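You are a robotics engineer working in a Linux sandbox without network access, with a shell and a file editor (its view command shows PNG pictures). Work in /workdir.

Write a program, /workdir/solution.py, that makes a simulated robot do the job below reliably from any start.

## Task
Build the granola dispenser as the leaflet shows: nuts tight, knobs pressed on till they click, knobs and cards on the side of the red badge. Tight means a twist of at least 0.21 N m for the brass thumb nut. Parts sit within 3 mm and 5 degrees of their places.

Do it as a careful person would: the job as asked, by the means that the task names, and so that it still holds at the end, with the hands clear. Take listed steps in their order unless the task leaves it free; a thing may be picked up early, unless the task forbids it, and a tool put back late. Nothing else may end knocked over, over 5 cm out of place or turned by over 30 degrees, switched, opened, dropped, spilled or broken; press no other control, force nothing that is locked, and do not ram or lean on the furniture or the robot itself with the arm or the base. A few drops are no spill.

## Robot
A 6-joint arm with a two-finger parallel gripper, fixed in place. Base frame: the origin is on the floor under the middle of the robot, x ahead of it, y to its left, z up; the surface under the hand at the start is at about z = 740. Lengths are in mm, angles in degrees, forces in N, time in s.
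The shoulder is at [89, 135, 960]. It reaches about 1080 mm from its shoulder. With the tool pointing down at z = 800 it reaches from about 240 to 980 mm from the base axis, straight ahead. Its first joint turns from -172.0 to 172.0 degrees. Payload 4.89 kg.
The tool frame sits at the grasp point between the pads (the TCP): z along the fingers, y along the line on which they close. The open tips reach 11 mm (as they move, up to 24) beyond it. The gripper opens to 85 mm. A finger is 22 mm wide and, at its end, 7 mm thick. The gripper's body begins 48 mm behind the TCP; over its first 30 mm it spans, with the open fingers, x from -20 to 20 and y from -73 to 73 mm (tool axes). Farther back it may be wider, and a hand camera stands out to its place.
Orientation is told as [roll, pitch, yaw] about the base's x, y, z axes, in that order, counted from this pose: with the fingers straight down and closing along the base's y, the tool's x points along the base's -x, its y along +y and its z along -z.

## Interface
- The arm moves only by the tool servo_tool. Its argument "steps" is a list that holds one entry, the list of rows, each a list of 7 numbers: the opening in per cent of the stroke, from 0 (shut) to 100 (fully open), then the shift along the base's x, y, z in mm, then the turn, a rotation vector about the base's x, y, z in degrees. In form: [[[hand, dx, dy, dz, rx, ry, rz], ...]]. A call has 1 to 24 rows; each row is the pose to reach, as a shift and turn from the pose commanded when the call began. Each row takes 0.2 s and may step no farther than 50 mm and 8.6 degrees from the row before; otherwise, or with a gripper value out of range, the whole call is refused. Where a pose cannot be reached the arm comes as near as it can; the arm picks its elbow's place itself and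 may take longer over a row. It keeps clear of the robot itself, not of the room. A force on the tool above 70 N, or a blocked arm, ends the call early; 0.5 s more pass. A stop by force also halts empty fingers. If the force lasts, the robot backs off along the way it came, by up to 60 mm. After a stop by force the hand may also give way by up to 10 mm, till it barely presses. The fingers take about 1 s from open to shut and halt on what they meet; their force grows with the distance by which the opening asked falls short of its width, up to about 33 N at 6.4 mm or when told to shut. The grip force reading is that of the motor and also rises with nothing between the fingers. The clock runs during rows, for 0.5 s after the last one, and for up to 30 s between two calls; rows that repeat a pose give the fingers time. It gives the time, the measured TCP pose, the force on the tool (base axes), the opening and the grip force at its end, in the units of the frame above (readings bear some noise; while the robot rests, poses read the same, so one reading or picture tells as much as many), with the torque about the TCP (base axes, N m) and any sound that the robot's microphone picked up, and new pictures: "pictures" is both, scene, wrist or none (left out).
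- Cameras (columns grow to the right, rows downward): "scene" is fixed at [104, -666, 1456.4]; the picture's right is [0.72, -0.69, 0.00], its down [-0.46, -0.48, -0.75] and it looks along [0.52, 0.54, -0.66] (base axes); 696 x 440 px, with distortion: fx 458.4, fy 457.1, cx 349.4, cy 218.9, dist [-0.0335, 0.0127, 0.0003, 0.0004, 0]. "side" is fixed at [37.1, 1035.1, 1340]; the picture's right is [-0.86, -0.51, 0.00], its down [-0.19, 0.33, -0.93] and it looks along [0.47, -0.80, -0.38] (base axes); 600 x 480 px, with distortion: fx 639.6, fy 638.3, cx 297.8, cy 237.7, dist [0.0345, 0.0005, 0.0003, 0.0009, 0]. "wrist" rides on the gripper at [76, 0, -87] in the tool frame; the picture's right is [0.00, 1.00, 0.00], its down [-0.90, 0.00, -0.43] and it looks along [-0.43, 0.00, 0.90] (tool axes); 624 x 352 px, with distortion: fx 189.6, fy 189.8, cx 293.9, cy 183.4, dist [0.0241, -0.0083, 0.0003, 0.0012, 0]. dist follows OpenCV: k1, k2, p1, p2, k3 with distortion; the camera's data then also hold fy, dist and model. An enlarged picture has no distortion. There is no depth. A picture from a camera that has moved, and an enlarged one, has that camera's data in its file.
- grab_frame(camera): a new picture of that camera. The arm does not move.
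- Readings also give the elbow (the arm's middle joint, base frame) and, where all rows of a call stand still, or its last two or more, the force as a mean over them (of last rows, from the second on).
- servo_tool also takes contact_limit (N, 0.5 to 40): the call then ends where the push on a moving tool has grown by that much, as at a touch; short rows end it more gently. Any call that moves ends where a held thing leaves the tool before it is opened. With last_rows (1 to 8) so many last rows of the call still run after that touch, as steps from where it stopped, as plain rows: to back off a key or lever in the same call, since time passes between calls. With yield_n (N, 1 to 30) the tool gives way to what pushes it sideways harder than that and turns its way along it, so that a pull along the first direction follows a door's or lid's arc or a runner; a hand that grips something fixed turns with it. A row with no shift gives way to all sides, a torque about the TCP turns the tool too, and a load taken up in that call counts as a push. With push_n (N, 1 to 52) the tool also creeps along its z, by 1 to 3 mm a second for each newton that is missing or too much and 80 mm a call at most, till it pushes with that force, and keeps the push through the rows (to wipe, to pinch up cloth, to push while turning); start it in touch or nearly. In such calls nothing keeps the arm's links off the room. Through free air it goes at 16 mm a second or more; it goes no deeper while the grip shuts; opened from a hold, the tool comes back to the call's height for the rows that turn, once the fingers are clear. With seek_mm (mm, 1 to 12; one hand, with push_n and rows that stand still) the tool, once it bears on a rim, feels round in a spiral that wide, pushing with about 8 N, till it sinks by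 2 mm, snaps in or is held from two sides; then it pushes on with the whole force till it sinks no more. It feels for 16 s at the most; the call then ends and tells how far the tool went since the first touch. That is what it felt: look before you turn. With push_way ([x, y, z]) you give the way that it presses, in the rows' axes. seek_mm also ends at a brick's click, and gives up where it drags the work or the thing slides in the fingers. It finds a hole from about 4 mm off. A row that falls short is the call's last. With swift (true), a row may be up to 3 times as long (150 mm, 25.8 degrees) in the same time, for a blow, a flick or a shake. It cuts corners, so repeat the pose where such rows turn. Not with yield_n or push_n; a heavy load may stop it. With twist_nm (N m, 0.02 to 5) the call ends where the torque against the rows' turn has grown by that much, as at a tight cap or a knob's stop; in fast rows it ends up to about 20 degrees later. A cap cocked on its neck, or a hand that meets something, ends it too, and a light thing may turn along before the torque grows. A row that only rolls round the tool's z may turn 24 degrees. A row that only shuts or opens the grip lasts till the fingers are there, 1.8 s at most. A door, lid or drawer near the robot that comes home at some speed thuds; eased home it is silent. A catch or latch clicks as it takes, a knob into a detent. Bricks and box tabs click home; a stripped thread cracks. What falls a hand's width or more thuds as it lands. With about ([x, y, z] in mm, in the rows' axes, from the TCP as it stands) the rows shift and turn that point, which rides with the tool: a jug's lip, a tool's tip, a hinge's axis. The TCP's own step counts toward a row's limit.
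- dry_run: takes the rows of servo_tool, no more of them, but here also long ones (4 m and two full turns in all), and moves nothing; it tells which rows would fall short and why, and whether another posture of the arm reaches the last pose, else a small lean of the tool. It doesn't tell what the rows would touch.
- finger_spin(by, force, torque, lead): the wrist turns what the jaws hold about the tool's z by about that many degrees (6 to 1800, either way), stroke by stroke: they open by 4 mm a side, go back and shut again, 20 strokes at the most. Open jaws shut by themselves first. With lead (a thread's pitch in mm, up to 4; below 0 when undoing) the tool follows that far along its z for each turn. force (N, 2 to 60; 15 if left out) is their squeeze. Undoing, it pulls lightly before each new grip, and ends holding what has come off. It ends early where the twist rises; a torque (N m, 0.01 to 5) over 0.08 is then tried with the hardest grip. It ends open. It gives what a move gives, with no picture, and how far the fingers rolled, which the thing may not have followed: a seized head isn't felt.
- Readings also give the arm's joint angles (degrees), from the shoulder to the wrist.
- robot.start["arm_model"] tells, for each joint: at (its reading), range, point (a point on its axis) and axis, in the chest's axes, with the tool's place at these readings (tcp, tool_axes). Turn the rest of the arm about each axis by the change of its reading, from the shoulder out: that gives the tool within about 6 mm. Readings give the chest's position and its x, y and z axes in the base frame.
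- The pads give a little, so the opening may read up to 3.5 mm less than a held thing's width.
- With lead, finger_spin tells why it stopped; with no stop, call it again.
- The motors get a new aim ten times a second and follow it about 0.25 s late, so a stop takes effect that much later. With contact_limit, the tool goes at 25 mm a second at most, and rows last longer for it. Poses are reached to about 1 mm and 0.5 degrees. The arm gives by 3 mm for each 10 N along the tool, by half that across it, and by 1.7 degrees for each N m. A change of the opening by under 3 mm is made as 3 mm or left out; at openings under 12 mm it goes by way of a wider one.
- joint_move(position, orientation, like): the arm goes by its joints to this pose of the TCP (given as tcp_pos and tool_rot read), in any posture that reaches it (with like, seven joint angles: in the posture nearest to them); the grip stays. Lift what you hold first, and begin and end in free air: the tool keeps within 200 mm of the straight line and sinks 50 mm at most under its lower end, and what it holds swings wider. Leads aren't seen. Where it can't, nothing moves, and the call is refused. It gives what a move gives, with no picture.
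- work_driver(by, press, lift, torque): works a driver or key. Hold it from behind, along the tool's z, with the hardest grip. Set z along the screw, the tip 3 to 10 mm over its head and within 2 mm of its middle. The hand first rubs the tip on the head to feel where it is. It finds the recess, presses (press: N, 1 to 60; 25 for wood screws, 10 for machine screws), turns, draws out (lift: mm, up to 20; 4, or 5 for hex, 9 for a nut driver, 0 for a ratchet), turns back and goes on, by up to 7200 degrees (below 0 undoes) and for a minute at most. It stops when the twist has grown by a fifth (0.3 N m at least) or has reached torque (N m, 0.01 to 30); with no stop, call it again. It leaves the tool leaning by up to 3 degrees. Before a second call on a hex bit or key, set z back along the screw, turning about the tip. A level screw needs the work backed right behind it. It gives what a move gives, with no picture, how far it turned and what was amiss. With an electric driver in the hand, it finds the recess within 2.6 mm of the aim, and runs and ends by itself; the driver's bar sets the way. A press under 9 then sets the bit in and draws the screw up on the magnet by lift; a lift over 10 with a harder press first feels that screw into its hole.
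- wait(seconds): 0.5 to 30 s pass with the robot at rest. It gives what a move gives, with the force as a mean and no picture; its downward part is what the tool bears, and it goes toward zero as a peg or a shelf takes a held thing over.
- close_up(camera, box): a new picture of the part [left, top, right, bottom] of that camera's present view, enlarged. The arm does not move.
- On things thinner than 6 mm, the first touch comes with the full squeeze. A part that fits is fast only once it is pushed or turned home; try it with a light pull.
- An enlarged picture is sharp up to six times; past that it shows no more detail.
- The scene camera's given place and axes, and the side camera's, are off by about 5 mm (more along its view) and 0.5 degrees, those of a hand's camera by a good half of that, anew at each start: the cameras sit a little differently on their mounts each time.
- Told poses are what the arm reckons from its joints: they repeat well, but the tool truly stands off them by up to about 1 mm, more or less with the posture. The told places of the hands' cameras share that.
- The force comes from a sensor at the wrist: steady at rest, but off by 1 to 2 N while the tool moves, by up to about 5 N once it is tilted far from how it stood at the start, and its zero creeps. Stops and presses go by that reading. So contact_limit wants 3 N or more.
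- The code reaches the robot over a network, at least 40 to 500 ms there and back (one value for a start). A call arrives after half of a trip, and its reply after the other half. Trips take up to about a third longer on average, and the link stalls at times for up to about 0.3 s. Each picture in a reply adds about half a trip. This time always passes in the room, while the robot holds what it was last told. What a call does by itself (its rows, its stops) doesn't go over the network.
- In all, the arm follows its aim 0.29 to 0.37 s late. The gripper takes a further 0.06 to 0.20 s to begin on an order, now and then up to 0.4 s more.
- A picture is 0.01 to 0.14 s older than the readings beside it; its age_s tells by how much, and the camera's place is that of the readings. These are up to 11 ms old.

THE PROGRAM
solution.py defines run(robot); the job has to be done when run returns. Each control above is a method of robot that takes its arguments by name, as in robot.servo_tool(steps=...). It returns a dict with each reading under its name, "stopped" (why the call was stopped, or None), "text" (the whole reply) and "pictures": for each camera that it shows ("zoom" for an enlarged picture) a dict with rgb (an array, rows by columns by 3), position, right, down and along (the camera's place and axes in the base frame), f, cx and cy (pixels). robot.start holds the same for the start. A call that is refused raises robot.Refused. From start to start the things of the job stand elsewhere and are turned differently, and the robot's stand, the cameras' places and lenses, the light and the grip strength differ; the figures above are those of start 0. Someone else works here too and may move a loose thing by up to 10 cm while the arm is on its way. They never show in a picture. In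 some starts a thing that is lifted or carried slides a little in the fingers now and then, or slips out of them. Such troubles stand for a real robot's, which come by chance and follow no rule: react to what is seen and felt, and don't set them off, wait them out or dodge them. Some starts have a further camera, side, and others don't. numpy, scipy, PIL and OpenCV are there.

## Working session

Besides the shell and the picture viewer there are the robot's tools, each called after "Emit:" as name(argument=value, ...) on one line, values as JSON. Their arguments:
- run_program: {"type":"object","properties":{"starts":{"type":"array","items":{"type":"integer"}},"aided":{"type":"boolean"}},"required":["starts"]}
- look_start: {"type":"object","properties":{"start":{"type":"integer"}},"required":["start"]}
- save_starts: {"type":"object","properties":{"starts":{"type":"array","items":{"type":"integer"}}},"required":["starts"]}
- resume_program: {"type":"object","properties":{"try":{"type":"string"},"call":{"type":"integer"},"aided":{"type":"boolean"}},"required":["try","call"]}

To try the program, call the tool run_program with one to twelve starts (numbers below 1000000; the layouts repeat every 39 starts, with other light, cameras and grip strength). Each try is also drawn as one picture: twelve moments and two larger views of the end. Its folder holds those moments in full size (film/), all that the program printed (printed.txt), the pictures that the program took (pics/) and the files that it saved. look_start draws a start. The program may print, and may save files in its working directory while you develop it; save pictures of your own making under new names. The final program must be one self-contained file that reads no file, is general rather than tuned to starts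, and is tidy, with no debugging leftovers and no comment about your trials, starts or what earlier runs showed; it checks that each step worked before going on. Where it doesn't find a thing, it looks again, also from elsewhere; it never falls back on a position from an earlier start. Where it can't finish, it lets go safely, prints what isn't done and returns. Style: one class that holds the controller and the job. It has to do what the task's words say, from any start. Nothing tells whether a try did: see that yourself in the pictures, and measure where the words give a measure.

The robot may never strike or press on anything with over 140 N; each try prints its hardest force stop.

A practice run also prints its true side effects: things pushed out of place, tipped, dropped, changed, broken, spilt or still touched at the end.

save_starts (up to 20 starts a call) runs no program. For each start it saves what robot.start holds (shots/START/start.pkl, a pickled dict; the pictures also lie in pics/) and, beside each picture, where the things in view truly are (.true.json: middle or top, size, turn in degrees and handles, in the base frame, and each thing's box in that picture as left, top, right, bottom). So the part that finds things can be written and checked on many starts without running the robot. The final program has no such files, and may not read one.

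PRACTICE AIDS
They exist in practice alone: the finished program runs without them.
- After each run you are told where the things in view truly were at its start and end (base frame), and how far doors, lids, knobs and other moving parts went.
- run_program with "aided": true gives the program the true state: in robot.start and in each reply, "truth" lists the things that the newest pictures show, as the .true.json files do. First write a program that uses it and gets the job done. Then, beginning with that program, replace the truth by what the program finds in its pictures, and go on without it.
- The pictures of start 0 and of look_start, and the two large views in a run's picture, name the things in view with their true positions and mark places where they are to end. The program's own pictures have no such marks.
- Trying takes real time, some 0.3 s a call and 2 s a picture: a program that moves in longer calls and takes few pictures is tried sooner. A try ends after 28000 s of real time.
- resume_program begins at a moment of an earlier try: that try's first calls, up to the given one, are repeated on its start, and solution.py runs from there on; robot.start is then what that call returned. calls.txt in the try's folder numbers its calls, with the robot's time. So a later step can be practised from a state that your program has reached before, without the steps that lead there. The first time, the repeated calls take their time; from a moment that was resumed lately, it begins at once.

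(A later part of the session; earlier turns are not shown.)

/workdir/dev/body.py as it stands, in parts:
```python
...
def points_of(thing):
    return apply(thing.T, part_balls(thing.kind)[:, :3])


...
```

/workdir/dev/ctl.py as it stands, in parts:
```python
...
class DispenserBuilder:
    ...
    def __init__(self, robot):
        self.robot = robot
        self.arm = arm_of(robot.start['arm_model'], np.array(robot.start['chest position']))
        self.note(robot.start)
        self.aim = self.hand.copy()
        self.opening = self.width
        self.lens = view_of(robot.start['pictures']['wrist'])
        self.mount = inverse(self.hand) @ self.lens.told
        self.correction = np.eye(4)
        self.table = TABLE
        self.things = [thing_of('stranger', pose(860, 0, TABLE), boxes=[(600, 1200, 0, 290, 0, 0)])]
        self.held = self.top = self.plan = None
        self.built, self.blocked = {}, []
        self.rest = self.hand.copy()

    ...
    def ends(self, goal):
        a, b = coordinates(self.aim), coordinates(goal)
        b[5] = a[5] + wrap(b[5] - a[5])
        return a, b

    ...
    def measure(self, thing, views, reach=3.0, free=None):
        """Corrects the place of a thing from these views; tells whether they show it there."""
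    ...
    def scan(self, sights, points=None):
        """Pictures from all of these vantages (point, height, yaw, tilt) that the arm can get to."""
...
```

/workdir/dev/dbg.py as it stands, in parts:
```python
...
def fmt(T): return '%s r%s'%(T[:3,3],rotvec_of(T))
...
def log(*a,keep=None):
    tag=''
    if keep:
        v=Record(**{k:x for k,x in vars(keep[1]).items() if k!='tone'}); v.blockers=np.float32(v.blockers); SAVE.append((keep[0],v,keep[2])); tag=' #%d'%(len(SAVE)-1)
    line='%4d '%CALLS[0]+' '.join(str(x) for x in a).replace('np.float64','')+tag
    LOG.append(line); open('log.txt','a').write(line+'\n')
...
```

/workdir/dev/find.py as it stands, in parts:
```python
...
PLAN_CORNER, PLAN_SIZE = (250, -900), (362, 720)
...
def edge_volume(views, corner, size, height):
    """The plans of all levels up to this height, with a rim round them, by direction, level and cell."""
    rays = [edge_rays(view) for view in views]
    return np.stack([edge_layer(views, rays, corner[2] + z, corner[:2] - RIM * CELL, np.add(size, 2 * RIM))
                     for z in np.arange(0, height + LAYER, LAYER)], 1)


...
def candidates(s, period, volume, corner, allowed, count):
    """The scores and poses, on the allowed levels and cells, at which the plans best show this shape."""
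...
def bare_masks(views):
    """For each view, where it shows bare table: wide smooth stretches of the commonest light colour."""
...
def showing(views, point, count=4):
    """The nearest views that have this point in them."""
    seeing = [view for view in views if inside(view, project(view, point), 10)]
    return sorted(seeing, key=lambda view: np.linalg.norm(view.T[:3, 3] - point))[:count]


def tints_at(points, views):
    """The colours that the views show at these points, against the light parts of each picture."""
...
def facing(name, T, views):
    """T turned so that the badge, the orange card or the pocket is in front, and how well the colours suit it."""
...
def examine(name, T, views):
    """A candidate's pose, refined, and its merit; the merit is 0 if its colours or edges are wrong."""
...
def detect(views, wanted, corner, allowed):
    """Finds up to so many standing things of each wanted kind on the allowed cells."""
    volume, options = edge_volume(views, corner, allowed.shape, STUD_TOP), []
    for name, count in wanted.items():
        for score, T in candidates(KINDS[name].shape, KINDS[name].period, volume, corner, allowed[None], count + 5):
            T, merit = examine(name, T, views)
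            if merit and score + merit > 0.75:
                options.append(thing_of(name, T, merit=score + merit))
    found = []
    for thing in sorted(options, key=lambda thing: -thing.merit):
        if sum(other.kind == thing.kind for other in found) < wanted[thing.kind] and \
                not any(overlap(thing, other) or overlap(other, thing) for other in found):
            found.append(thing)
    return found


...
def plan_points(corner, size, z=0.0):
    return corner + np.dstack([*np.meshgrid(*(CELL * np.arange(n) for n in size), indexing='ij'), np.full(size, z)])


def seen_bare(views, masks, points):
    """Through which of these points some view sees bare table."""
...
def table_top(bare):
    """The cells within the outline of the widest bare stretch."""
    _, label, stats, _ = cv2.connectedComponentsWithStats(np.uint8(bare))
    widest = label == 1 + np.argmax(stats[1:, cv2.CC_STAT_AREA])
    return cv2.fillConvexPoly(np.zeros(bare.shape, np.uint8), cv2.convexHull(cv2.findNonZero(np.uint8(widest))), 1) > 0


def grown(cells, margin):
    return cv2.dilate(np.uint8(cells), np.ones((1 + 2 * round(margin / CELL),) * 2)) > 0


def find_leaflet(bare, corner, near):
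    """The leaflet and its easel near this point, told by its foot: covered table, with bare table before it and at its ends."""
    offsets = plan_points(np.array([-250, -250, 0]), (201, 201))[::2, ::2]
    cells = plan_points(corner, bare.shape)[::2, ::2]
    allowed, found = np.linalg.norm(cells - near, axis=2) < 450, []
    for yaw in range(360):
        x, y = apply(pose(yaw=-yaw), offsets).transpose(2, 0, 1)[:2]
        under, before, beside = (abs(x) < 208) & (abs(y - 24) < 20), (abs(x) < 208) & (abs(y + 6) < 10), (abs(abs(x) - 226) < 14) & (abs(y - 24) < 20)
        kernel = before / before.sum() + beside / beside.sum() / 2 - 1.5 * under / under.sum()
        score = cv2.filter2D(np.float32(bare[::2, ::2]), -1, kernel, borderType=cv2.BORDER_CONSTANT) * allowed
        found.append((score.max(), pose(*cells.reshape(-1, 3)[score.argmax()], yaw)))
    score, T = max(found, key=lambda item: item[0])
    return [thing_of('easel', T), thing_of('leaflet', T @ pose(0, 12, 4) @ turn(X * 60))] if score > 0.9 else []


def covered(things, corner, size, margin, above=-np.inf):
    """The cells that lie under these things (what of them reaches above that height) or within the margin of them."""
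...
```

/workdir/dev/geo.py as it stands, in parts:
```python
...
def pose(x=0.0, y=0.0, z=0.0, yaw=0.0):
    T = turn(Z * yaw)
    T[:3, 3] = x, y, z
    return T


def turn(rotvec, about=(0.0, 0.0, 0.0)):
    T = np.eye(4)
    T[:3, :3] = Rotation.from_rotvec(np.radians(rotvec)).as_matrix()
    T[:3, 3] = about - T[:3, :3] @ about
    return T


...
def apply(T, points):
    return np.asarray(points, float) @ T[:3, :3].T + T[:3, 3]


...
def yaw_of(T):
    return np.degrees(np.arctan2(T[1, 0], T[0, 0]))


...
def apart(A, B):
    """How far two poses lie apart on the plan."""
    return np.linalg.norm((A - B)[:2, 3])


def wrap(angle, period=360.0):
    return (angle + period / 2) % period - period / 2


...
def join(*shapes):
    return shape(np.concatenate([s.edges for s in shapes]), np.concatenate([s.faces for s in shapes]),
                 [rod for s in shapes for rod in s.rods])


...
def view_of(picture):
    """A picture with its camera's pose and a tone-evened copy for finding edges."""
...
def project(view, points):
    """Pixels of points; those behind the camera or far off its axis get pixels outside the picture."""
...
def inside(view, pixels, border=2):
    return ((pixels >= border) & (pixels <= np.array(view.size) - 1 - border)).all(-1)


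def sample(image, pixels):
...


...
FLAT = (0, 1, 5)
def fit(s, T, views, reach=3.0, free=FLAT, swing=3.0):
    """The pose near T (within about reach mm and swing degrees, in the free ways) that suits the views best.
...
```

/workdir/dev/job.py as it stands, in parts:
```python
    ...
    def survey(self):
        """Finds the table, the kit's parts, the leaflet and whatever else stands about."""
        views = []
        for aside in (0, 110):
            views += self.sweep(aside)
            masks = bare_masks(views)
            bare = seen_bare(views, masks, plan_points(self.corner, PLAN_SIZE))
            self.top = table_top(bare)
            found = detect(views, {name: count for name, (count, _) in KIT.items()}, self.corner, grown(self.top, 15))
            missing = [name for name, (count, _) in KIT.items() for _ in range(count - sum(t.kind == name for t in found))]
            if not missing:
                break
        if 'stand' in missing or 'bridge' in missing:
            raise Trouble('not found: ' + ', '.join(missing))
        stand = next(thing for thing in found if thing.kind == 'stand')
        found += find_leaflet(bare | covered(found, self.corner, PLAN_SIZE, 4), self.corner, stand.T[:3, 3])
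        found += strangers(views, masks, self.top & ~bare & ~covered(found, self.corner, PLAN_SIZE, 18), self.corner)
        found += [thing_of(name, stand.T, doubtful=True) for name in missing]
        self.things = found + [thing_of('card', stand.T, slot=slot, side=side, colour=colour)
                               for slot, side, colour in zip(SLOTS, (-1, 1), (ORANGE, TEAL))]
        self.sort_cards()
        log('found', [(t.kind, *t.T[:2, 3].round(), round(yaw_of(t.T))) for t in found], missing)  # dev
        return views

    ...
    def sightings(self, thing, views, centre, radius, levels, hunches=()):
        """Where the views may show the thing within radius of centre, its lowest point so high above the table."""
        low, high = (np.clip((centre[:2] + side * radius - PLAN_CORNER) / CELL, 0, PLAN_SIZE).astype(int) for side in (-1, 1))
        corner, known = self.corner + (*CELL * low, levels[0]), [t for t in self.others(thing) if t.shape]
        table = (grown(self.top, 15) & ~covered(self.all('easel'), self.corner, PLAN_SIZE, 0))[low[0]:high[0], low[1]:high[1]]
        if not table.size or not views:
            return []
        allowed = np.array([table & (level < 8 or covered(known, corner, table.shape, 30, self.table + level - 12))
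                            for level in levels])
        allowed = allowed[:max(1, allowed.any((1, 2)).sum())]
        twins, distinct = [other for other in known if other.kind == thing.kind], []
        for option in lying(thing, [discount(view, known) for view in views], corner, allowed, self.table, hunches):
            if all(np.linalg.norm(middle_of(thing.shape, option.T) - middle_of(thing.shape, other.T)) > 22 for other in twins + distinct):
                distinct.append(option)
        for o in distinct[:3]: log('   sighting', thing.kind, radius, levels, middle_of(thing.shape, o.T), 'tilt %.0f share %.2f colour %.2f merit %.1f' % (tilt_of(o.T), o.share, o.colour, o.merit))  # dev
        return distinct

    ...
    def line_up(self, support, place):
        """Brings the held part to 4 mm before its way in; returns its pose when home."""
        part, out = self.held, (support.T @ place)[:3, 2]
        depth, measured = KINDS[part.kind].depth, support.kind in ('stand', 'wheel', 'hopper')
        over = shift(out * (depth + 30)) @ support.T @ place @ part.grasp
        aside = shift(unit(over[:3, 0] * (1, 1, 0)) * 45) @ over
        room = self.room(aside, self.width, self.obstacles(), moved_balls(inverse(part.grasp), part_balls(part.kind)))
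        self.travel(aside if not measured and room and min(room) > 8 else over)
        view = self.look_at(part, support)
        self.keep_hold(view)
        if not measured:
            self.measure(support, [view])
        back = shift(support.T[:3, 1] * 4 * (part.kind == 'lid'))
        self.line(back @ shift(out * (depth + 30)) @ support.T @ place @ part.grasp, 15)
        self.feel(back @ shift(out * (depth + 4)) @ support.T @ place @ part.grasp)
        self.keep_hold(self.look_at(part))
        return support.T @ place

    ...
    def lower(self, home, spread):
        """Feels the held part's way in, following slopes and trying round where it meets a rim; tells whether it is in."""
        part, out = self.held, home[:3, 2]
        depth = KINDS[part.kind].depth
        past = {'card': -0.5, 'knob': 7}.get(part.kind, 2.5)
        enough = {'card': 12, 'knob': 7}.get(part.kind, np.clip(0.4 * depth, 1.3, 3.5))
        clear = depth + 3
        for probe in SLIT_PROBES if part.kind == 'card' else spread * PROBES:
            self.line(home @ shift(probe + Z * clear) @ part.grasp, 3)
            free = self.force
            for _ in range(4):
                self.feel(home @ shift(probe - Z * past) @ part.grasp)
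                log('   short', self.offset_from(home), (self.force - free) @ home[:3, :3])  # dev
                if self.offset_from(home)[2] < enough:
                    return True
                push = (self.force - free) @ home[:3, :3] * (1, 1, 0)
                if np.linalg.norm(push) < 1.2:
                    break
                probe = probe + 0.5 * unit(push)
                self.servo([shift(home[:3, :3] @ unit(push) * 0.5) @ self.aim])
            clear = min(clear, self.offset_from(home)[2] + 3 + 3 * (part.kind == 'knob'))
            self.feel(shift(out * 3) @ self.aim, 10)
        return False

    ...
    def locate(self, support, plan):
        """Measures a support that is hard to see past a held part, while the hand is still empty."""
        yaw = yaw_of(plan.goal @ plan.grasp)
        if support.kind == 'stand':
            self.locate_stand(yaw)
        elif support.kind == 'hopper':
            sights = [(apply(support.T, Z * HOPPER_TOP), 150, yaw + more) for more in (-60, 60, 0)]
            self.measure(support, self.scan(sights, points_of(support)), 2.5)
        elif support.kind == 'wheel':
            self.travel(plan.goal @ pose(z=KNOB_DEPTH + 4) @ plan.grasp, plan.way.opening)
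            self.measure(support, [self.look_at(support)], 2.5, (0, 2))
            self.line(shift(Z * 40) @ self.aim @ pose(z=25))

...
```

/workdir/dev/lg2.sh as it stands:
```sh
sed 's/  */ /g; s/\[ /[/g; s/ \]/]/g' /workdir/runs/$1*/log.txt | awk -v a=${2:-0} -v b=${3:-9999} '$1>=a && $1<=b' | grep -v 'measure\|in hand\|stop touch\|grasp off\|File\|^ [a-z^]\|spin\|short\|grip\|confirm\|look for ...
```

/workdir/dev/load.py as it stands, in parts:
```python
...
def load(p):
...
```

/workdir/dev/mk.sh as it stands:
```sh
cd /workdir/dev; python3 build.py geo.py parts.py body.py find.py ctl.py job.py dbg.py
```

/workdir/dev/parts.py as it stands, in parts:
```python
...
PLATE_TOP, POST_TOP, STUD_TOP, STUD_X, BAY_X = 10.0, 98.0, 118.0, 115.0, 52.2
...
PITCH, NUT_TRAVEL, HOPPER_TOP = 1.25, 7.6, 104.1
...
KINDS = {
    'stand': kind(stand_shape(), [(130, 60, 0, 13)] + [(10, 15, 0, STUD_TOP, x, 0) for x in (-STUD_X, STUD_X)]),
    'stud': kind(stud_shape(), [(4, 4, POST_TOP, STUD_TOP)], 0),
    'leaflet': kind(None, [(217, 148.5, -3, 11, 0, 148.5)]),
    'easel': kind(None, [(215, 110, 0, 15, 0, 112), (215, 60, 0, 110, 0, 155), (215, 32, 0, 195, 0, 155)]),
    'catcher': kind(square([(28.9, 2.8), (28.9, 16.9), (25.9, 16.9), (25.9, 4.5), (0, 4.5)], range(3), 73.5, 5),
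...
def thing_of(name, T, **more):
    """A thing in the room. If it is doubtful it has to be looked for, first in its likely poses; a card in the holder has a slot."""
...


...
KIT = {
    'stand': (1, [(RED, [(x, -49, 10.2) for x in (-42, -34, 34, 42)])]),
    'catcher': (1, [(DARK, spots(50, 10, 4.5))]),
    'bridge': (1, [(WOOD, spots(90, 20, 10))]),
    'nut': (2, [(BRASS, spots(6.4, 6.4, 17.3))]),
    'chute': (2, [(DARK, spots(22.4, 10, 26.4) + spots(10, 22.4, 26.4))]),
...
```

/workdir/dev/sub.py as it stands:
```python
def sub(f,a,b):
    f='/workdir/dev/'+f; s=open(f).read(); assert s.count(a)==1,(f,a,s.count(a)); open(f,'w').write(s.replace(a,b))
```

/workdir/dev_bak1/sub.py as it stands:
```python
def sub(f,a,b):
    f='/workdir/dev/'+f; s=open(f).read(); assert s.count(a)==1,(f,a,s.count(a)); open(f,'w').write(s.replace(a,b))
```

```bash
cd /workdir/dev; ls /workdir/runs/042_start56/pics | head -4; cat /workdir/runs/042_start56/pics/$(ls /workdir/runs/042_start56/pics | grep zoom | grep json | head -1) | tr -d ' \n' | cut -c1-400; echo; for d in /workdir/runs/0{30,37,42}_*; do echo -n "${d##*/}: "; grep found $d/log.txt | sed 's/np.float64//g' | grep -o "('easel'.*" | sed "s/('leaflet'[^']*//; s/'stranger'/S/g; s/[()]//g; s/\.0//g" | cut -c1-130 | tr '\n' ' '; echo; done
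```

```text
000_scene.json
000_scene.png
000_side.json
000_side.png
{"position":[339.5,600.5,1189.5],"right":[0.002,1.0,0.0024],"down":[0.9357,-0.0027,0.353],"along":[0.353,0.0015,-0.9357],"f":382.7,"cx":314.5,"cy":344.8,"age_s":0.04}

030_start1: 'easel', 940, 130, -90, S, 632, -831, 90, S, 767, -781, 2, S, 1010, -825, 0] [] 
030_start11: 'easel', 505, -210, 93, S, 370, 768, 90, S, 478, 788, 90, S, 706, 830, 90, S, 681, 640, 90, S, 810, 682, 0] [] 
030_start13: 'easel', 920, 215, -81, S, 632, -730, 0, S, 735, -854, 0, S, 766, -690, 0, S, 1022, -804, 0, S, 1144, 400, 0] [] 
030_start6: 'easel', 955, 165, -91, S, 639, -779, 90, S, 761, -767, 77, S, 1021, -798, 90] [] 
030_start7: 'easel', 960, 120, -97, S, 644, -775, 0, S, 734, -874, 0, S, 779, -725, 4, S, 1029, -800, 90] [] 
030_start8: 'easel', 940, 145, -93, S, 641, -832, 90, S, 774, -784, 4, S, 1021, -832, 90, S, 981, -386, 90] [] 
037_start1: 'easel', 940, 130, -90, S, 632, -831, 0, S, 767, -789, 2, S, 1011, -826, 0] [] 
037_start10: 'easel', 965, 75, -86, S, 636, -831, 90, S, 772, -792, 90, S, 1016, -854, 90] [] 
037_start12: 'easel', 940, 210, -93, S, 630, -681, 90, S, 744, -829, 0, S, 766, -640, 3, S, 1019, -780, 90] [] 
037_start14: 'easel', 945, 255, -96, S, 635, -718, 90, S, 744, -828, 0, S, 771, -640, 3, S, 1022, -781, 90] [] 
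037_start15: 'easel', 1035, 110, -87, S, 741, -779, 90, S, 836, -878, 90, S, 897, -730, 4, S, 1051, -806, 41, S, 1084, -732, 90, S, 1126, -254, 
037_start16: 'easel', 1045, 205, -97, S, 738, -778, 90, S, 835, -879, 90, S, 897, -738, 2, S, 1071, -819, 90] [] 
037_start17: 'easel', 420, -265, 88, S, 314, -595, 90, S, 380, 764, 90, S, 661, 805, 90, S, 630, 554, 90, S, 626, 657, 0, S, 759, 631, 90] [] 
037_start8: 'easel', 940, 145, -93, S, 641, -832, 90, S, 775, -794, 3, S, 1021, -834, 90, S, 981, -386, 90] [] 
042_start39: 'easel', 895, 130, -88, S, 588, -816, 90, S, 688, -876, 90, S, 719, -738, 90, S, 966, -806, 90, S, 1142, 269, 90] [] 
042_start41: 'easel', 955, 135, -92, S, 636, -832, 90, S, 770, -782, 2, S, 1016, -826, 90] [] 
042_start42: 'easel', 1025, 175, -89, S, 689, -781, 90, S, 824, -780, 75, S, 1040, -820, 90] [] 
042_start43: 'easel', 1010, 95, -91, S, 690, -854, 0, S, 833, -809, 2, S, 951, -439, 90, S, 1022, -859, 45] [] 
042_start44: 'easel', 950, 250, -90, S, 640, -730, 90, S, 739, -854, 0, S, 770, -677, 4, S, 1017, -773, 7, S, 1049, -254, 90] [] 
042_start48: 'easel', 985, 170, -90, S, 644, -212, 0, S, 648, 189, 90, S, 684, -731, 90, S, 789, -854, 0, S, 814, -689, 2, S, 1045, -796, 88, ' 
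042_start50: 'easel', 505, -215, 93, S, 433, 782, 89, S, 700, 826, 90, S, 675, 635, 0, S, 806, 675, 90] [] 
042_start56: 'easel', 890, 90, -90, S, 333, -282, 88, S, 315, -604, 0, S, 379, 759, 90, S, 661, 801, 90, S, 627, 582, 0, S, 756, 624, 90] [] 
042_start57: 'easel', 885, 225, -90, S, 638, -730, 90, S, 740, -854, 90, S, 771, -692, 90, S, 1026, -784, 90, S, 1140, 280, 90] [] 
042_start58: 'easel', 540, -290, 82, S, 450, 734, 90, S, 388, 666, 90, S, 706, 777, 0, S, 676, 539, 0, S, 790, 878, 90, S, 808, 574, 90] [] 
```

```bash
cd /workdir/dev; cat > lf.py <<'E'
import sys,glob,json,pickle,os
from find import *
from PIL import Image
def views_of(d):
    n=int([l for l in open(d+'/log.txt') if ' found ' in l][0].split()[0]); V=[]
    for f in sorted(glob.glob(d+'/pics/*zoom.json')):
        if int(os.path.basename(f).split('_')[0])>n: continue
        p=json.load(open(f)); p['rgb']=np.array(Image.open(f[:-4]+'png').convert('RGB')); V.append(view_of(p))
    return V
def plan_image(V,corner):
    P=plan_points(corner,PLAN_SIZE); best=np.full(PLAN_SIZE,1e9); im=np.zeros((*PLAN_SIZE,3),np.uint8)
    for v in V:
        px=project(v,P); d=np.linalg.norm(P-v.T[:3,3],axis=2); m=inside(v,px)&(d<best)
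        im[m]=sample(v.rgb,px)[m]; best[m]=d[m]
    return im
if __name__=='__main__':
    ims=[]
    for a in sys.argv[1:]:
        V=views_of('/workdir/runs/'+a); c=np.array([*PLAN_CORNER,740.]); bare=seen_bare(V,bare_masks(V),plan_points(c,PLAN_SIZE))
        im=plan_image(V,c); im2=im.copy(); im2[bare]=im2[bare]//2+np.uint8((0,100,0)); print(a,len(V))
        ims.append(np.hstack([im[::-1,::-1],im2[::-1,::-1]]))
    Image.fromarray(np.vstack(ims)).save('/tmp/a.png')
E
python3 lf.py 042_start56 042_start48
```

```text
042_start56 18
042_start48 37
```

View /tmp/a.png

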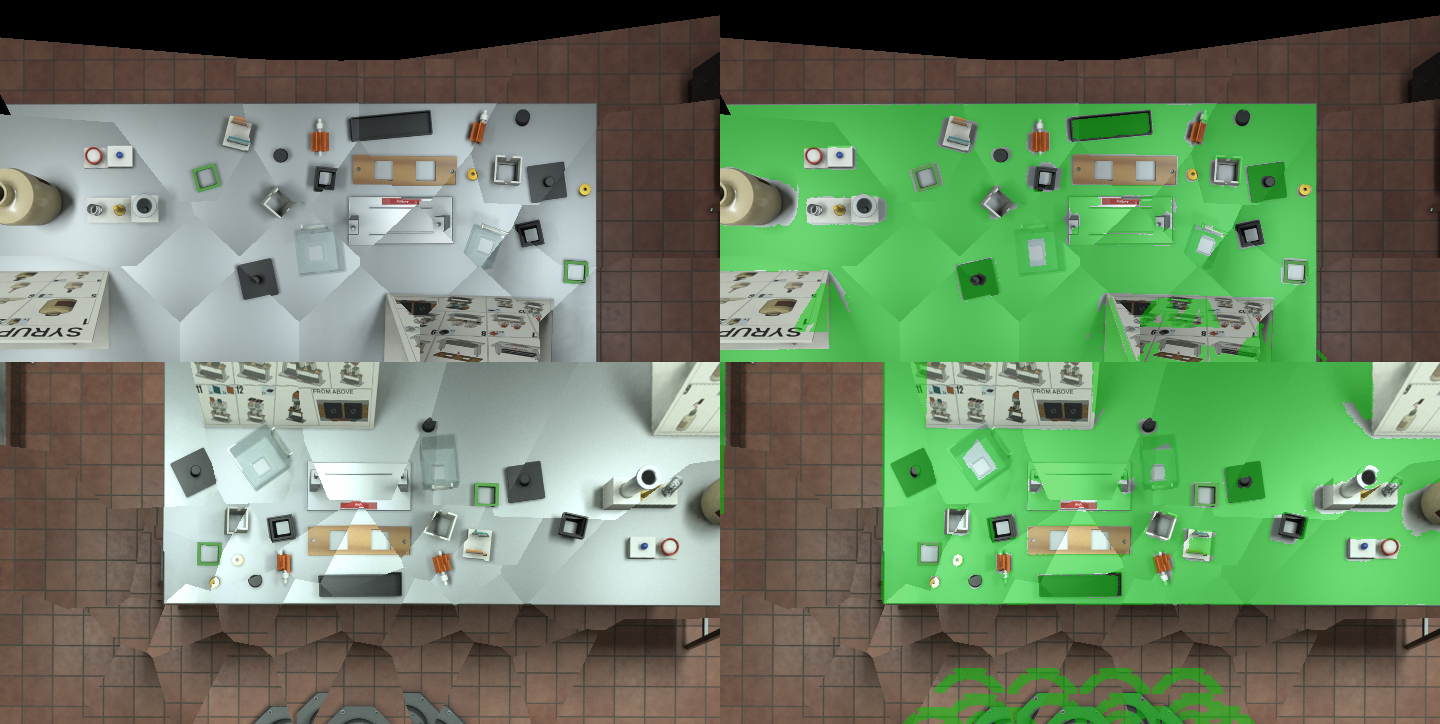

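```bash
cd /workdir/dev; python3 - <<'E'
from sub import sub
sub('find.py','''def find_leaflet(bare, corner, near):
    """The leaflet and its easel near this point, told by its foot: covered table, with bare table before it and at its ends."""
    offsets = plan_points(np.array([-250, -250, 0]), (201, 201))[::2, ::2]
    cells = plan_points(corner, bare.shape)[::2, ::2]
    allowed, found = np.linalg.norm(cells - near, axis=2) < 450, []
    for yaw in range(360):
        x, y = apply(pose(yaw=-yaw), offsets).transpose(2, 0, 1)[:2]
        under, before, beside = (abs(x) < 208) & (abs(y - 24) < 20), (abs(x) < 208) & (abs(y + 6) < 10), (abs(abs(x) - 226) < 14) & (abs(y - 24) < 20)
        kernel = before / before.sum() + beside / beside.sum() / 2 - 1.5 * under / under.sum()
        score = cv2.filter2D(np.float32(bare[::2, ::2]), -1, kernel, borderType=cv2.BORDER_CONSTANT) * allowed
        found.append((score.max(), pose(*cells.reshape(-1, 3)[score.argmax()], yaw)))
    score, T = max(found, key=lambda item: item[0])
    return [thing_of('easel', T), thing_of('leaflet', T @ pose(0, 12, 4) @ turn(X * 60))] if score > 0.9 else []
''','''def find_leaflet(free, corner, near):
    """The leaflet on its easel, which faces this point, told by its foot: taken cells with free ones before and beside them."""
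    offsets = plan_points(np.array([-250, -250, 0]), (201, 201))[::2, ::2]
    cells, found = plan_points(corner, free.shape)[::2, ::2], []
    for yaw in range(360):
        x, y = apply(pose(yaw=-yaw), offsets).transpose(2, 0, 1)[:2]
        under, before = (abs(x) < 208) & (abs(y - 24) < 20), (abs(x) < 208) & (abs(y + 6) < 10)
        beside = (abs(abs(x) - 226) < 14) & (abs(y - 24) < 20)
        kernel = before / before.sum() + beside / beside.sum() / 2 - 1.5 * under / under.sum()
        allowed = (np.linalg.norm(cells - near, axis=2) < 450) & ((cells - near) @ pose(yaw=yaw)[:3, 1] > 0)
        score = cv2.filter2D(np.float32(free[::2, ::2]), -1, kernel, borderType=cv2.BORDER_REPLICATE) * allowed
        found.append((score.max(), pose(*cells.reshape(-1, 3)[score.argmax()], yaw)))
    score, T = max(found, key=lambda item: item[0])
    log('leaflet', round(score, 2), fmt(T))  # dev
    return [thing_of('easel', T), thing_of('leaflet', T @ pose(0, 12, 4) @ turn(X * 60))] if score > 0.6 else []
''')
sub('job.py',"find_leaflet(bare | covered(found","find_leaflet(bare | ~self.top | covered(found")
E
cat load.py; cat > lf2.py <<'E'
from lf import *; import find; from load import load
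from multiprocessing import Pool
def one(d):
    out=[]; find.log=lambda *a:out.append(a[1]); find.fmt=str
    V=views_of(d); c=np.array([*PLAN_CORNER,740.]); bare=seen_bare(V,bare_masks(V),plan_points(c,PLAN_SIZE)); top=table_top(bare)
    th=pickle.load(open(d+'/ck_catcher0.pkl','rb'))[1]['things']; kit=[t for t in th if t.kind in KIT and not t.doubtful]
    st=[t for t in kit if t.kind=='stand'][0]; old=[t for t in th if t.kind=='easel'][0]
    e=find_leaflet(bare|~top|covered(kit,c,PLAN_SIZE,4),c,st.T[:3,3])
    return '%s %.2f %s'%(d[-11:].split('_')[-1][5:],out[0],e and (tuple(int(v) for v in (e[0].T-old.T)[:2,3])+(round(wrap(yaw_of(e[0].T)-yaw_of(old.T))),)))
print(*Pool(4).map(one,sorted(glob.glob('/workdir/runs/030_*')+glob.glob('/workdir/runs/037_*')+glob.glob('/workdir/runs/042_*'))),sep=' | ')
E
OMP_NUM_THREADS=1 python3 lf2.py
```

```text
import sys,time; sys.path.insert(0,'/workdir')
import solution
from solution import *
def load(p):
    _,d=pickle.load(open('/workdir/runs/'+p,'rb')); j=DispenserBuilder.__new__(DispenserBuilder); vars(j).update(d); return j
1 1.37 (-5, 0, -1) | 11 1.32 (0, 0, 0) | 13 1.27 (0, 0, 1) | 6 1.34 (-5, 0, 0) | 7 1.32 (0, 0, 1) | 8 1.38 (0, 0, 0) | 1 1.35 (0, 0, 0) | 10 1.31 (-5, 5, -2) | 12 1.27 (-5, -5, -1) | 14 1.32 (0, 5, 0) | 15 1.14 (-35, -75, -3) | 16 1.03 (-45, -345, 7) | 17 1.08 (0, 0, 0) | 8 1.38 (0, 0, 0) | 39 1.39 (0, 0, 0) | 41 1.32 (0, 0, 0) | 42 1.15 (-25, -150, 0) | 43 0.97 (-10, -100, 2) | 44 1.25 (0, 10, 0) | 48 1.41 (0, 0, 0) | 50 1.33 (0, 0, 0) | 56 1.02 (-470, -360, 178) | 57 1.42 (0, -5, 0) | 58 1.33 (0, 0, 0)
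```

```bash
cd /workdir/dev; python3 lf.py 037_start16 042_start43 && python3 -c "
from PIL import Image
im=Image.open('/tmp/a.png'); im.resize((1080,543)).save('/tmp/a.png')"
```

```text
037_start16 18
042_start43 18
```

View /tmp/a.png

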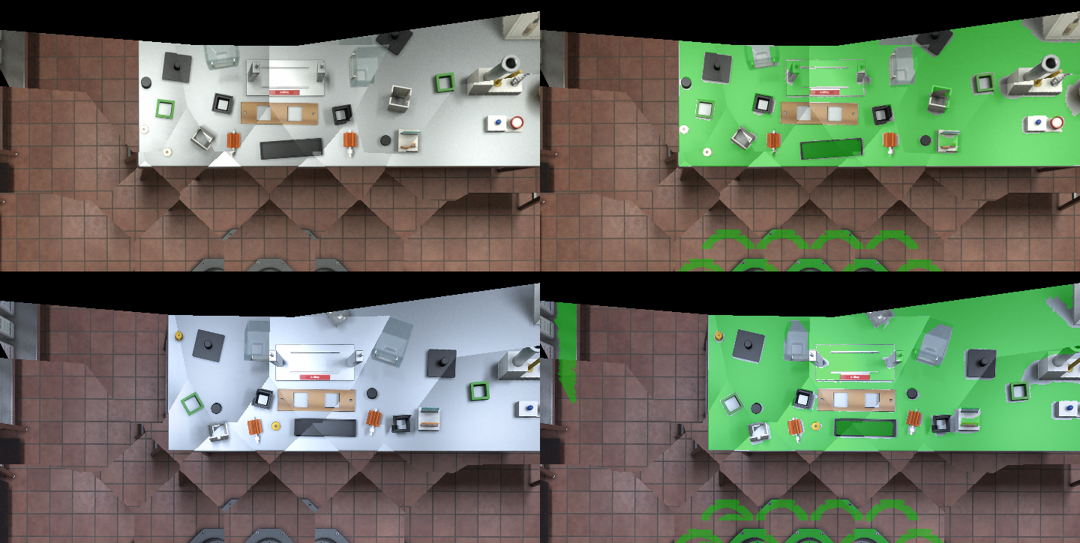

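```bash
cd /workdir/dev; ls /workdir/runs/042_start43/pics | grep "zoom.png" | head -32 | cut -c1-3 | tr '\n' ' '; grep -c . /workdir/runs/042_start43/calls.txt; sed -n 1,4p /workdir/runs/042_start43/calls.txt; grep " found" /workdir/runs/042_start43/log.txt | cut -c1-12; sed -n 44,48p /workdir/runs/042_start43/calls.txt
```

```text
002 005 007 010 012 015 017 020 022 025 027 030 032 035 037 040 042 045 047 050 052 055 057 060 062 065 067 072 076 079 081 084 617
1 4.1 s servo_tool
2 4.3 s close_up
3 7.4 s servo_tool
4 7.5 s close_up
  46 found [
44 67.5 s close_up
45 70.0 s servo_tool
46 70.2 s close_up
47 83.9 s servo_tool
48 84.0 s close_up
```

```bash
cd /workdir/dev; python3 - <<'E'
from sub import sub
sub('lf.py',"""    for f in sorted(glob.glob(d+'/pics/*zoom.json')):
        if int(os.path.basename(f).split('_')[0])>n: continue
""","""    k=sum('close_up' in l for l in open(d+'/calls.txt').readlines()[:n])
    for f in sorted(glob.glob(d+'/pics/*zoom.json'),key=lambda f:int(os.path.basename(f).split('_')[0]))[:k]:
""")
E
OMP_NUM_THREADS=1 python3 lf2.py
```

```text
1 1.37 (0, 0, 0) | 11 1.32 (0, 0, 0) | 13 1.33 (0, 0, 0) | 6 1.37 (0, 0, 0) | 7 1.38 (0, 0, 0) | 8 1.39 (0, 0, 0) | 1 1.39 (0, 0, 0) | 10 1.39 (0, 5, 0) | 12 1.36 (0, 0, 0) | 14 1.38 (0, 0, 0) | 15 1.29 (0, 0, 0) | 16 1.19 (-5, 5, -1) | 17 1.08 (0, 0, 0) | 8 1.40 (0, 0, 0) | 39 1.37 (0, 0, 0) | 41 1.39 (0, 0, 0) | 42 1.44 (0, 0, 0) | 43 1.36 (0, 0, 0) | 44 1.42 (0, 5, 0) | 48 1.43 (0, 0, 0) | 50 1.33 (0, 0, 0) | 56 1.02 (-470, -360, 178) | 57 1.43 (0, -5, 1) | 58 1.33 (0, 0, 0)
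```

```bash
cd /workdir/dev; cat > /tmp/d.py <<'E'
import sys; sys.path.insert(0,'/workdir/dev')
from lf import *
np.set_printoptions(precision=2,suppress=True)
V=views_of('/workdir/runs/042_start48')[:23]; c=np.array([*PLAN_CORNER,740.]); bare=seen_bare(V,bare_masks(V),plan_points(c,PLAN_SIZE)); top=grown(table_top(bare),15)
vol=edge_volume(V,c,top.shape,STUD_TOP)
for name in ('wheel','nut'):
    for s,T in candidates(KINDS[name].shape,KINDS[name].period,vol,c,top[None],7)[:5]:
        vs=showing(V,apply(T,Z*10)); U,m=examine(name,T,V)
        print(name,T[:2,3],round(yaw_of(T)),'%.2f'%s,'merit %.2f'%m,'share %.2f'%facing(name,T,vs)[1],'fit %.2f'%fit(KINDS[name].shape,T,vs,4,FLAT if KINDS[name].period else (0,1),4)[1],np.median(tints_at(apply(T,KIT[name][1][0][1]),vs),axis=0))
E
python3 /tmp/d.py; sh lg2.sh 042_start48 500 620 | head -12
```

```text
wheel [792.5   7.5] 0 0.51 merit 0.00 share 0.00 fit 0.30 [-0.02  0.12 -0.01]
wheel [790.  45.] 0 0.46 merit 0.00 share 0.00 fit 0.30 [-0.37  0.01 -0.  ]
wheel [880.  -5.] 0 0.45 merit 0.00 share 0.00 fit 0.23 [-0.04 -0.    0.  ]
wheel [790. -40.] 179 0.45 merit 0.00 share 0.00 fit 0.31 [-0.49  0.01  0.01]
wheel [790.   57.5] 0 0.45 merit 0.00 share 0.00 fit 0.28 [-0.39  0.01  0.  ]
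nut [605. 360.] 0 0.28 merit 0.45 share 0.75 fit 0.30 [-0.07  0.16  0.92]
nut [660.  302.5] 0 0.26 merit 0.42 share 0.67 fit 0.29 [-0.19  0.18  0.76]
nut [ 685.  -767.5] 0 0.23 merit 0.00 share 0.00 fit 0.31 [0.08 0.03 0.03]
nut [605. 260.] 0 0.21 merit 0.00 share 0.00 fit 0.30 [-0.77 -0.01  0.02]
nut [737.5 190. ] 0 0.19 merit 0.00 share 0.00 fit 0.23 [-0.18 -0.   -0.  ]
 503 TAKE wheel [655 -209.84 739.45] lean 0 -> 0 to tilt 0 [846.69 -51.91] cost 9.4 width 16
 529 TAKE knob [609 258.13 739.45] lean 45 -> 45 to tilt 90 [803.52 50.37] cost 5.1 width 34.5
 551 TAKE knob [995 -173.78 739.45] lean 15 -> 45 to tilt 60 [687.5 -101.71] cost 50.5 PARK width 34.5
 584 sighting knob 280 [690 -119.53 757.34] tilt 91 share 0.55 colour 0.98 merit 8.0
 592 sighting knob 30 [691 -118.77 756.58] tilt 90 share 0.60 colour 1.00 merit 12.3
 597 TAKE knob [690 -108.71 756.52] lean 0 -> 0 to tilt 90 [804.17 -51.25] cost 3.7 PARK width 34.5
 619 TAKE seal [680 373.64 739.45] lean 0 -> 0 to tilt 0 [845.9 51.01] cost 0.5 width 58
```

```bash
cd /workdir/dev; python3 - <<'E'
from sub import sub
sub('find.py',"allowed[None], count + 5):","allowed[None], count + 20):")
sub('find.py',"score + merit > 0.75","score + merit > 0.68")
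E
cat > det.py <<'E'
from lf import *; import time
from multiprocessing import Pool
def one(d):
    V=views_of(d)[:23]; c=np.array([*PLAN_CORNER,740.]); bare=seen_bare(V,bare_masks(V),plan_points(c,PLAN_SIZE)); top=grown(table_top(bare),15)
    t=time.time(); F=detect(V,{n:k for n,(k,_) in KIT.items()},c,top); t=time.time()-t
    th=[t for t in pickle.load(open(d+'/ck_catcher0.pkl','rb'))[1]['things'] if t.kind in KIT and not t.doubtful]
    odd=['%s(%.0f,%.0f)'%(f.kind,*f.T[:2,3]) for f in F if min([apart(f.T,t.T) for t in th if t.kind==f.kind]+[99])>15]
    w=min(F,key=lambda f:f.merit)
    return '%s n%d %s %.2f %s %.0fs'%(d.split('start')[1],len(F),w.kind,w.merit,' '.join(odd),t)
print(*Pool(4).map(one,sorted(glob.glob('/workdir/runs/037_*')+glob.glob('/workdir/runs/042_*'))),sep=' | ')
E
OMP_NUM_THREADS=1 python3 det.py
```

```text
1 n20 hopper 0.96  23s | 10 n20 hopper 0.94  23s | 12 n20 hopper 1.09  24s | 14 n20 hopper 1.01  22s | 15 n20 hopper 0.83  24s | 16 n20 hopper 0.77  24s | 17 n20 hopper 1.06  16s | 8 n20 hopper 0.99  19s | 39 n20 nut 1.08  23s | 41 n20 nut 1.08  20s | 42 n20 hopper 0.86  21s | 43 n20 nut 0.98  23s | 44 n20 hopper 0.91  20s | 48 n20 nut 0.68 wheel(650,189) wheel(652,-211) nut(605,362) nut(658,300) 23s | 50 n20 hopper 1.05  22s | 56 n20 housing 1.00  22s | 57 n20 hopper 1.06  17s | 58 n20 nut 0.90  11s
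```

```bash
cd /workdir/dev; awk '/checkpoint seal 1/{f=1} /checkpoint hopper/{f=0} f' /workdir/runs/042_start41/log.txt | grep -v "stop touch\|sighting" | sed 's/  */ /g; s/\[ /[/g; s/ \]/]/g' | cut -c1-100 | grep "short\|measure [hs]\|TAKE" | tail -22; python3 - <<'E'
import glob,re
def nums(s): return [float(x) for x in re.findall(r'-?\d+\.\d*(?:e-?\d+)?',s)]
o=[]
for d in sorted(glob.glob('/workdir/runs/037_*')+glob.glob('/workdir/runs/042_*')):
    h=None
    for l in open(d+'/log.txt'):
        if 'TAKE seal' in l: h=0; sh=None
        if h==0 and 'measure housing' in l: h=nums(l)
        if h and ' short ' in l: sh=nums(l)
        if h and sh and 'measure seal' in l: n=nums(l); o.append((h[6],'%.2f:%.1f/%.1f/z%.1f/%.2f'%(h[6],(h[0]**2+h[1]**2)**.5,(n[0]**2+n[1]**2)**.5,sh[2],n[6]))); h=None
print(*[s for _,s in sorted(o)])
E
```

```text
 402 TAKE seal [709.94 -546.38 739.8] r[0. 0. 64.24] lean 0 -> 0 to tilt 0 [795.47 -152.79] cost 0.9
 404 measure seal moved [1.05 0.59 0.] r[0. 0. -0.06] 0.92 #121
 407 measure seal moved [0.12 0.01 0.] r[0. 0. 0.01] 0.92 #122
 411 measure seal moved [0.76 -0.09 0.] r[0. 0. 0.23] 0.92 #123
 415 measure housing moved [0.15 1.34 0.] r[0. 0. -0.45] 0.49 #126
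 420 short [-0.1 -0.38 3.65] [-0.01 -0.6 0.4]
 423 short [1.6 -0.1 2.45] [-0.51 -0.39 -0.2]
 427 measure seal moved [-1.19 0.98 0.] r[0. 0. -1.49] 0.47 #128
 447 TAKE seal [794.02 -152.69 912.89] r[-0.33 6.88 0.38] lean 7 -> 0 to tilt 0 [795.47 -152.79] cos
 449 measure seal moved [0.15 0.21 0.] r[0. 0. 0.15] 0.9 #130
 452 measure seal moved [0.66 0.57 0.] r[0. -0. -0.05] 0.86 #131
 456 measure seal moved [-0.18 1.03 0.] r[-0. -0. 0.45] 0.84 #132
 460 measure housing moved [-0.75 0.93 0.] r[0. 0. 0.03] 0.49 #135
 465 short [0.2 -0.53 2.65] [0.11 0.7 0.4]
 468 short [1.41 -0.35 0.95] [-0.21 -0.6 0.7]
 472 measure seal moved [0.04 0.97 0.] r[0. 0. 0.32] 0.87 #137
0.42:0.9/0.6/z-0.1/0.83 0.42:3.8/0.3/z-0.1/0.90 0.43:0.4/0.2/z0.6/0.88 0.43:0.8/0.5/z0.1/0.84 0.45:0.4/0.3/z0.9/0.85 0.45:1.0/0.0/z0.6/0.88 0.47:0.3/0.2/z0.1/0.89 0.47:0.5/0.3/z0.3/0.88 0.47:0.5/0.4/z0.3/0.87 0.47:0.9/0.2/z0.6/0.85 0.47:1.0/0.1/z0.1/0.87 0.49:0.6/0.4/z1.2/0.85 0.49:0.7/0.3/z0.7/0.85 0.49:1.2/1.0/z0.9/0.87 0.49:1.3/1.5/z2.5/0.47 0.49:2.7/0.5/z-0.4/0.83 0.50:0.6/0.6/z-0.0/0.87 0.50:1.0/0.5/z0.3/0.88 0.50:1.6/0.7/z0.5/0.83 0.50:4.0/0.7/z2.0/0.88 0.51:1.1/0.7/z0.4/0.87 0.52:0.4/0.1/z-0.6/0.88 0.52:0.9/0.5/z0.6/0.83 0.52:1.4/0.6/z0.0/0.88 0.53:0.3/0.3/z0.2/0.88 0.53:1.5/0.4/z0.2/0.86 0.54:1.2/0.4/z-0.2/0.86 0.54:1.7/0.4/z0.2/0.88 0.54:3.7/2.3/z-0.5/0.88 0.55:0.5/0.3/z0.4/0.87 0.55:0.8/0.6/z0.1/0.89 0.58:1.6/0.4/z0.3/0.86 0.61:0.9/0.5/z0.2/0.89 0.62:2.9/0.6/z1.2/0.83 0.64:1.5/0.2/z0.3/0.85
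```

```bash
cd /workdir/dev; python3 - <<'E'
import glob,re,collections,numpy as np
def nums(s): return [float(x) for x in re.findall(r'-?\d+\.\d*(?:e-?\d+)?',s)]
A=collections.defaultdict(list); B=collections.defaultdict(list)
for d in sorted(glob.glob('/workdir/runs/03[07]_*')+glob.glob('/workdir/runs/04[012]_*')):
    k=None; sh=[]
    for l in list(open(d+'/log.txt'))+[' TAKE x']:
        if ' TAKE ' in l or 'checkpoint' in l or 'TROUBLE' in l:
            if sh and 'TROUBLE' not in l: A[k].append(sh[-1]); B[k]+=sh[:-1]
            sh=[]
            if ' TAKE ' in l: k=l.split('TAKE')[1].split()[0]
        if ' short ' in l: sh.append(nums(l)[2])
for k in A: print(k,'in',np.sort(A[k])[[0,len(A[k])//2,-4,-3,-2,-1]].round(1),'not in',np.sort(B[k])[:5].round(1))
E
```

```text
catcher in [-0.5 -0.1  0.2  0.4  0.4  2.8] not in [ 3.8 77. ]
bridge in [-0.6 -0.1  0.1  0.1  0.1  0.2] not in [ 9.4 10.  10.1 10.3 10.3]
nut in [-0.8 -0.3  0.2  0.2  0.2  0.3] not in []
chute in [-0.1  0.4  0.6  0.6  0.8  3.4] not in [4.1]
housing in [-0.6  0.6  0.9  0.9  0.9  1.2] not in []
wheel in [0.5 1.4 1.7 1.8 2.  2.7] not in [3.8]
knob in [-6.6 -3.1 -1.4 -1.1 -0.1  0.3] not in [5.5 6.5 6.5 7.  7. ]
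seal in [-1.6  0.2  1.   1.2  1.2  2. ] not in [2.6]
hopper in [0.4 0.8 1.2 1.4 1.6 3. ] not in [ 3.6  3.6 10.  10.9 11.2]
card in [0.4 0.9 1.1 1.2 1.2 1.3] not in [18.3 18.5 18.6 19.  28.3]
lid in [0.7 1.  1.2 1.3 1.5 1.6] not in [3.9 4.  4.1 4.2 4.2]
```

```bash
cd /workdir/dev; python3 - <<'E'
from sub import sub
sub('job.py',"np.clip(0.4 * depth, 1.3, 3.5)","np.clip(0.3 * depth, 1.3, 3.5)")
sub('job.py',"support.kind in ('stand', 'wheel', 'hopper')","support.kind in ('stand', 'housing', 'hopper', 'wheel')")
sub('job.py',"""        elif support.kind == 'hopper':
            sights = [(apply(support.T, Z * HOPPER_TOP), 150, yaw + more) for more in (-60, 60, 0)]
            self.measure(support, self.scan(sights, points_of(support)), 2.5)
""","""        elif support.kind in ('housing', 'hopper'):
            top = apply(support.T, Z * support.boxes[0][3])
            self.measure(support, self.scan([(top, 150, yaw + more) for more in (-60, 60, 0)], points_of(support)), 2.5)
""")
E
sh mk.sh; sed -n 1,12p geo.py; sed -n 150,192p geo.py; sed -n 231,303p geo.py;  sed -n 349,362p geo.py
```

```text
import functools
import itertools
from types import SimpleNamespace as Record

import cv2
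import numpy as np
from scipy.spatial.transform import Rotation

X, Y, Z = np.eye(3)


# ---------------------------------------------------------------- poses (4 x 4, mm and degrees)
    u, v = (0.15 + 0.7 * (np.arange(count)[:, None] * step % 1) for step in (0.618, 0.414))
    return (a + (b - a) * u) * (1 - v) + (d + (c - d) * u) * v


def hidden(points, eye, faces):
    """Which points have a face between them and the eye."""
    if not len(faces) or not len(points):
        return np.zeros(len(points), bool)
    rays = eye - points
    length = np.linalg.norm(rays, axis=1, keepdims=True)
    rays = rays / length
    normal = unit(np.cross(faces[:, 2] - faces[:, 0], faces[:, 3] - faces[:, 1]))
    slope = rays @ normal.T
    depth = ((faces[:, 0] * normal).sum(1) - points @ normal.T) / np.where(abs(slope) < 1e-6, 1e-6, slope)
    hit = (depth > 0.5) & (depth < length) & (abs(slope) > 1e-3)
    for i in range(4):
        inward = np.cross(normal, faces[:, (i + 1) % 4] - faces[:, i])
        hit &= points @ inward.T + depth * (rays @ inward.T) >= (faces[:, i] * inward).sum(1) - 1e-6
    return hit.any(1)


def visible_pieces(s, eye, blockers=None, length=10.0):
    """The shape's edges and outlines, cut into short pieces, that the eye (in its frame) can see."""
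    edges = list(s.edges)
    for a, b, r in s.rods:
        axis = unit(b - a)
        toward = eye - a - axis * ((eye - a) @ axis)
        near = r / max(np.linalg.norm(toward), 1.01 * r)
        for side in (-1, 1):
            out = r * (unit(toward) * near + side * np.cross(axis, unit(toward)) * np.sqrt(1 - near ** 2))
            edges.append(np.array([a + out + axis * 0.7, b + out - axis * 0.7]))
    pieces = []
    for a, b in edges:
        cuts = np.linspace(a, b, max(1, round(np.linalg.norm(b - a) / length)) + 1)
        pieces.append(np.stack([cuts[:-1], cuts[1:]], 1))
    pieces = np.concatenate(pieces)
    faces = s.faces if blockers is None else np.concatenate([s.faces, blockers])
    probes = pieces[:, :1] + (pieces[:, 1:] - pieces[:, :1]) * np.array([0.15, 0.85])[:, None]
    return pieces[~hidden(probes.reshape(-1, 3), eye, faces).reshape(-1, 2).any(1)]


# ---------------------------------------------------------------- pictures

def edge_evidence(s, T, view, reach, length=10.0):
    """For each visible piece of edge: where the picture shows edges across it, within reach (mm)."""
    back = inverse(T)
    pieces = apply(T, visible_pieces(s, apply(back, view.T[:3, 3]), apply(back, view.blockers), length))
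    ends = project(view, pieces)
    span = np.linalg.norm(ends[:, 1] - ends[:, 0], axis=1)
    keep = inside(view, ends).all(1) & (span > 1.5)
    if view.taken is not None and len(ends):
        keep &= sample(view.taken, ends.mean(1)) == 0
    pieces, ends, span = pieces[keep], ends[keep], span[keep]
    if not len(pieces):
        return None
    middle = pieces.mean(1)
    across = unit(ends[:, 1] - ends[:, 0]) @ np.array([[0, 1], [-1, 0]])
    here = project(view, middle)
    gain = np.stack([((project(view, middle + 0.1 * e) - here) * across).sum(1) / 0.1 for e in (X, Y, Z)], 1)
    scale = np.linalg.norm(gain, axis=1)
    half = int(np.ceil(reach * np.median(scale) / 0.5)) + 4
    steps = np.arange(-half, half + 1) * 0.5
    count = int(np.clip(np.median(span) / 1.5, 4, 14))
    along = ends[:, :1] + (ends[:, 1:] - ends[:, :1]) * ((np.arange(count) + 0.5) / count)[:, None]
    profile = sample(view.tone, along[:, :, None] + across[:, None, None] * steps[:, None]).mean(1)
    change = profile[:, 2:] - profile[:, :-2]
    grey = change.mean(2, keepdims=True)
    slope = np.sqrt(grey[..., 0] ** 2 + 3 * ((change - grey) ** 2).mean(2))
    before, at, after = slope[:, :-2], slope[:, 1:-1], slope[:, 2:]
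    peak = np.where((at >= before) & (at > after), at, 0)
    place = steps[2:-2] + 0.25 * (before - after) / np.minimum(before - 2 * at + after, -1e-6)
    best = np.argsort(-peak, axis=1)[:, :int(4 + reach)]
    peak, place = np.take_along_axis(peak, best, 1), np.take_along_axis(place, best, 1)
    floor = 0.8 + 3 * np.percentile(slope, 25)
    strength = peak ** 2 / (peak ** 2 + floor ** 2 + 0.04 * peak[:, :1] ** 2)
    return Record(points=middle, normal=gain / scale[:, None], offset=np.where(peak > 0, place, 0) / scale[:, None],
                  strength=strength, weight=np.minimum(np.linalg.norm(pieces[:, 1] - pieces[:, 0], axis=1) / 8, 1) ** 0.5,
                  pixel=1 / scale)


def twist_rates(evidence, T):
    """How far each piece moves across itself for each mm and degree of a twist of the frame T."""
    normal = evidence.normal @ T[:3, :3]
    return np.hstack([normal, np.radians(np.cross(apply(inverse(T), evidence.points), normal))])


def stacked(found):
    width = max(e.offset.shape[1] for e in found)
    wide = {key: np.vstack([np.pad(getattr(e, key), ((0, 0), (0, width - e.offset.shape[1]))) for e in found])
            for key in ('offset', 'strength')}
    return Record(**wide, **{key: np.concatenate([getattr(e, key) for e in found])
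                             for key in ('points', 'normal', 'weight', 'pixel')})


def agreement(evidence, moved, blur):
    """How well each piece, moved across itself so far, lies on an edge, and that edge's offset."""
    width = np.hypot(blur, 0.6 * evidence.pixel)[:, None]
    match = evidence.strength * np.exp(-0.5 * ((evidence.offset - moved[..., None]) / width) ** 2)
    best = match.argmax(-1)
    return match.max(-1), evidence.offset[np.arange(len(width)), best]


def settle(evidence, rates, start, spread, blurs):
    """Weighted least squares on the nearest edges; spread is the expected size of each unknown."""
    x = np.array(start, float)
    for blur in blurs:
        for _ in range(4):
            match, offset = agreement(evidence, rates @ x, blur)
            w = match * evidence.weight / (0.3 ** 2 + evidence.pixel ** 2)
            x = np.linalg.solve((rates.T * w) @ rates + np.diag(1 / np.square(spread)), (rates.T * w) @ offset)
    return x, np.average(agreement(evidence, rates @ x, 0.35)[0], weights=evidence.weight)


FLAT = (0, 1, 5)


def calibration(s, T, views):
    """Fits the shape's pose and the camera's place on the hand together; returns both."""
    correction = np.eye(4)
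    for reach, blurs in ((9, (4, 3, 2)), (6, (3, 2, 1)), (3, (1, 0.6, 0.4)), (1.5, (0.5, 0.3)), (1.5, (0.4, 0.3))):
        for view in views:
            view.T = view.told @ correction
        found = [(e, view) for view in views for e in [edge_evidence(s, T, view, reach)] if e]
        rates = np.vstack([np.hstack([twist_rates(e, T), -twist_rates(e, view.T)]) for e, view in found])
        x, _ = settle(stacked([e for e, _ in found]), rates, np.zeros(12), (10, 10, 10, 1, 1, 5, 5, 5, 5, 1, 1, 1), blurs)
        T, correction = twisted(T, x[:6]), twisted(correction, x[6:])
    return T, correction
```

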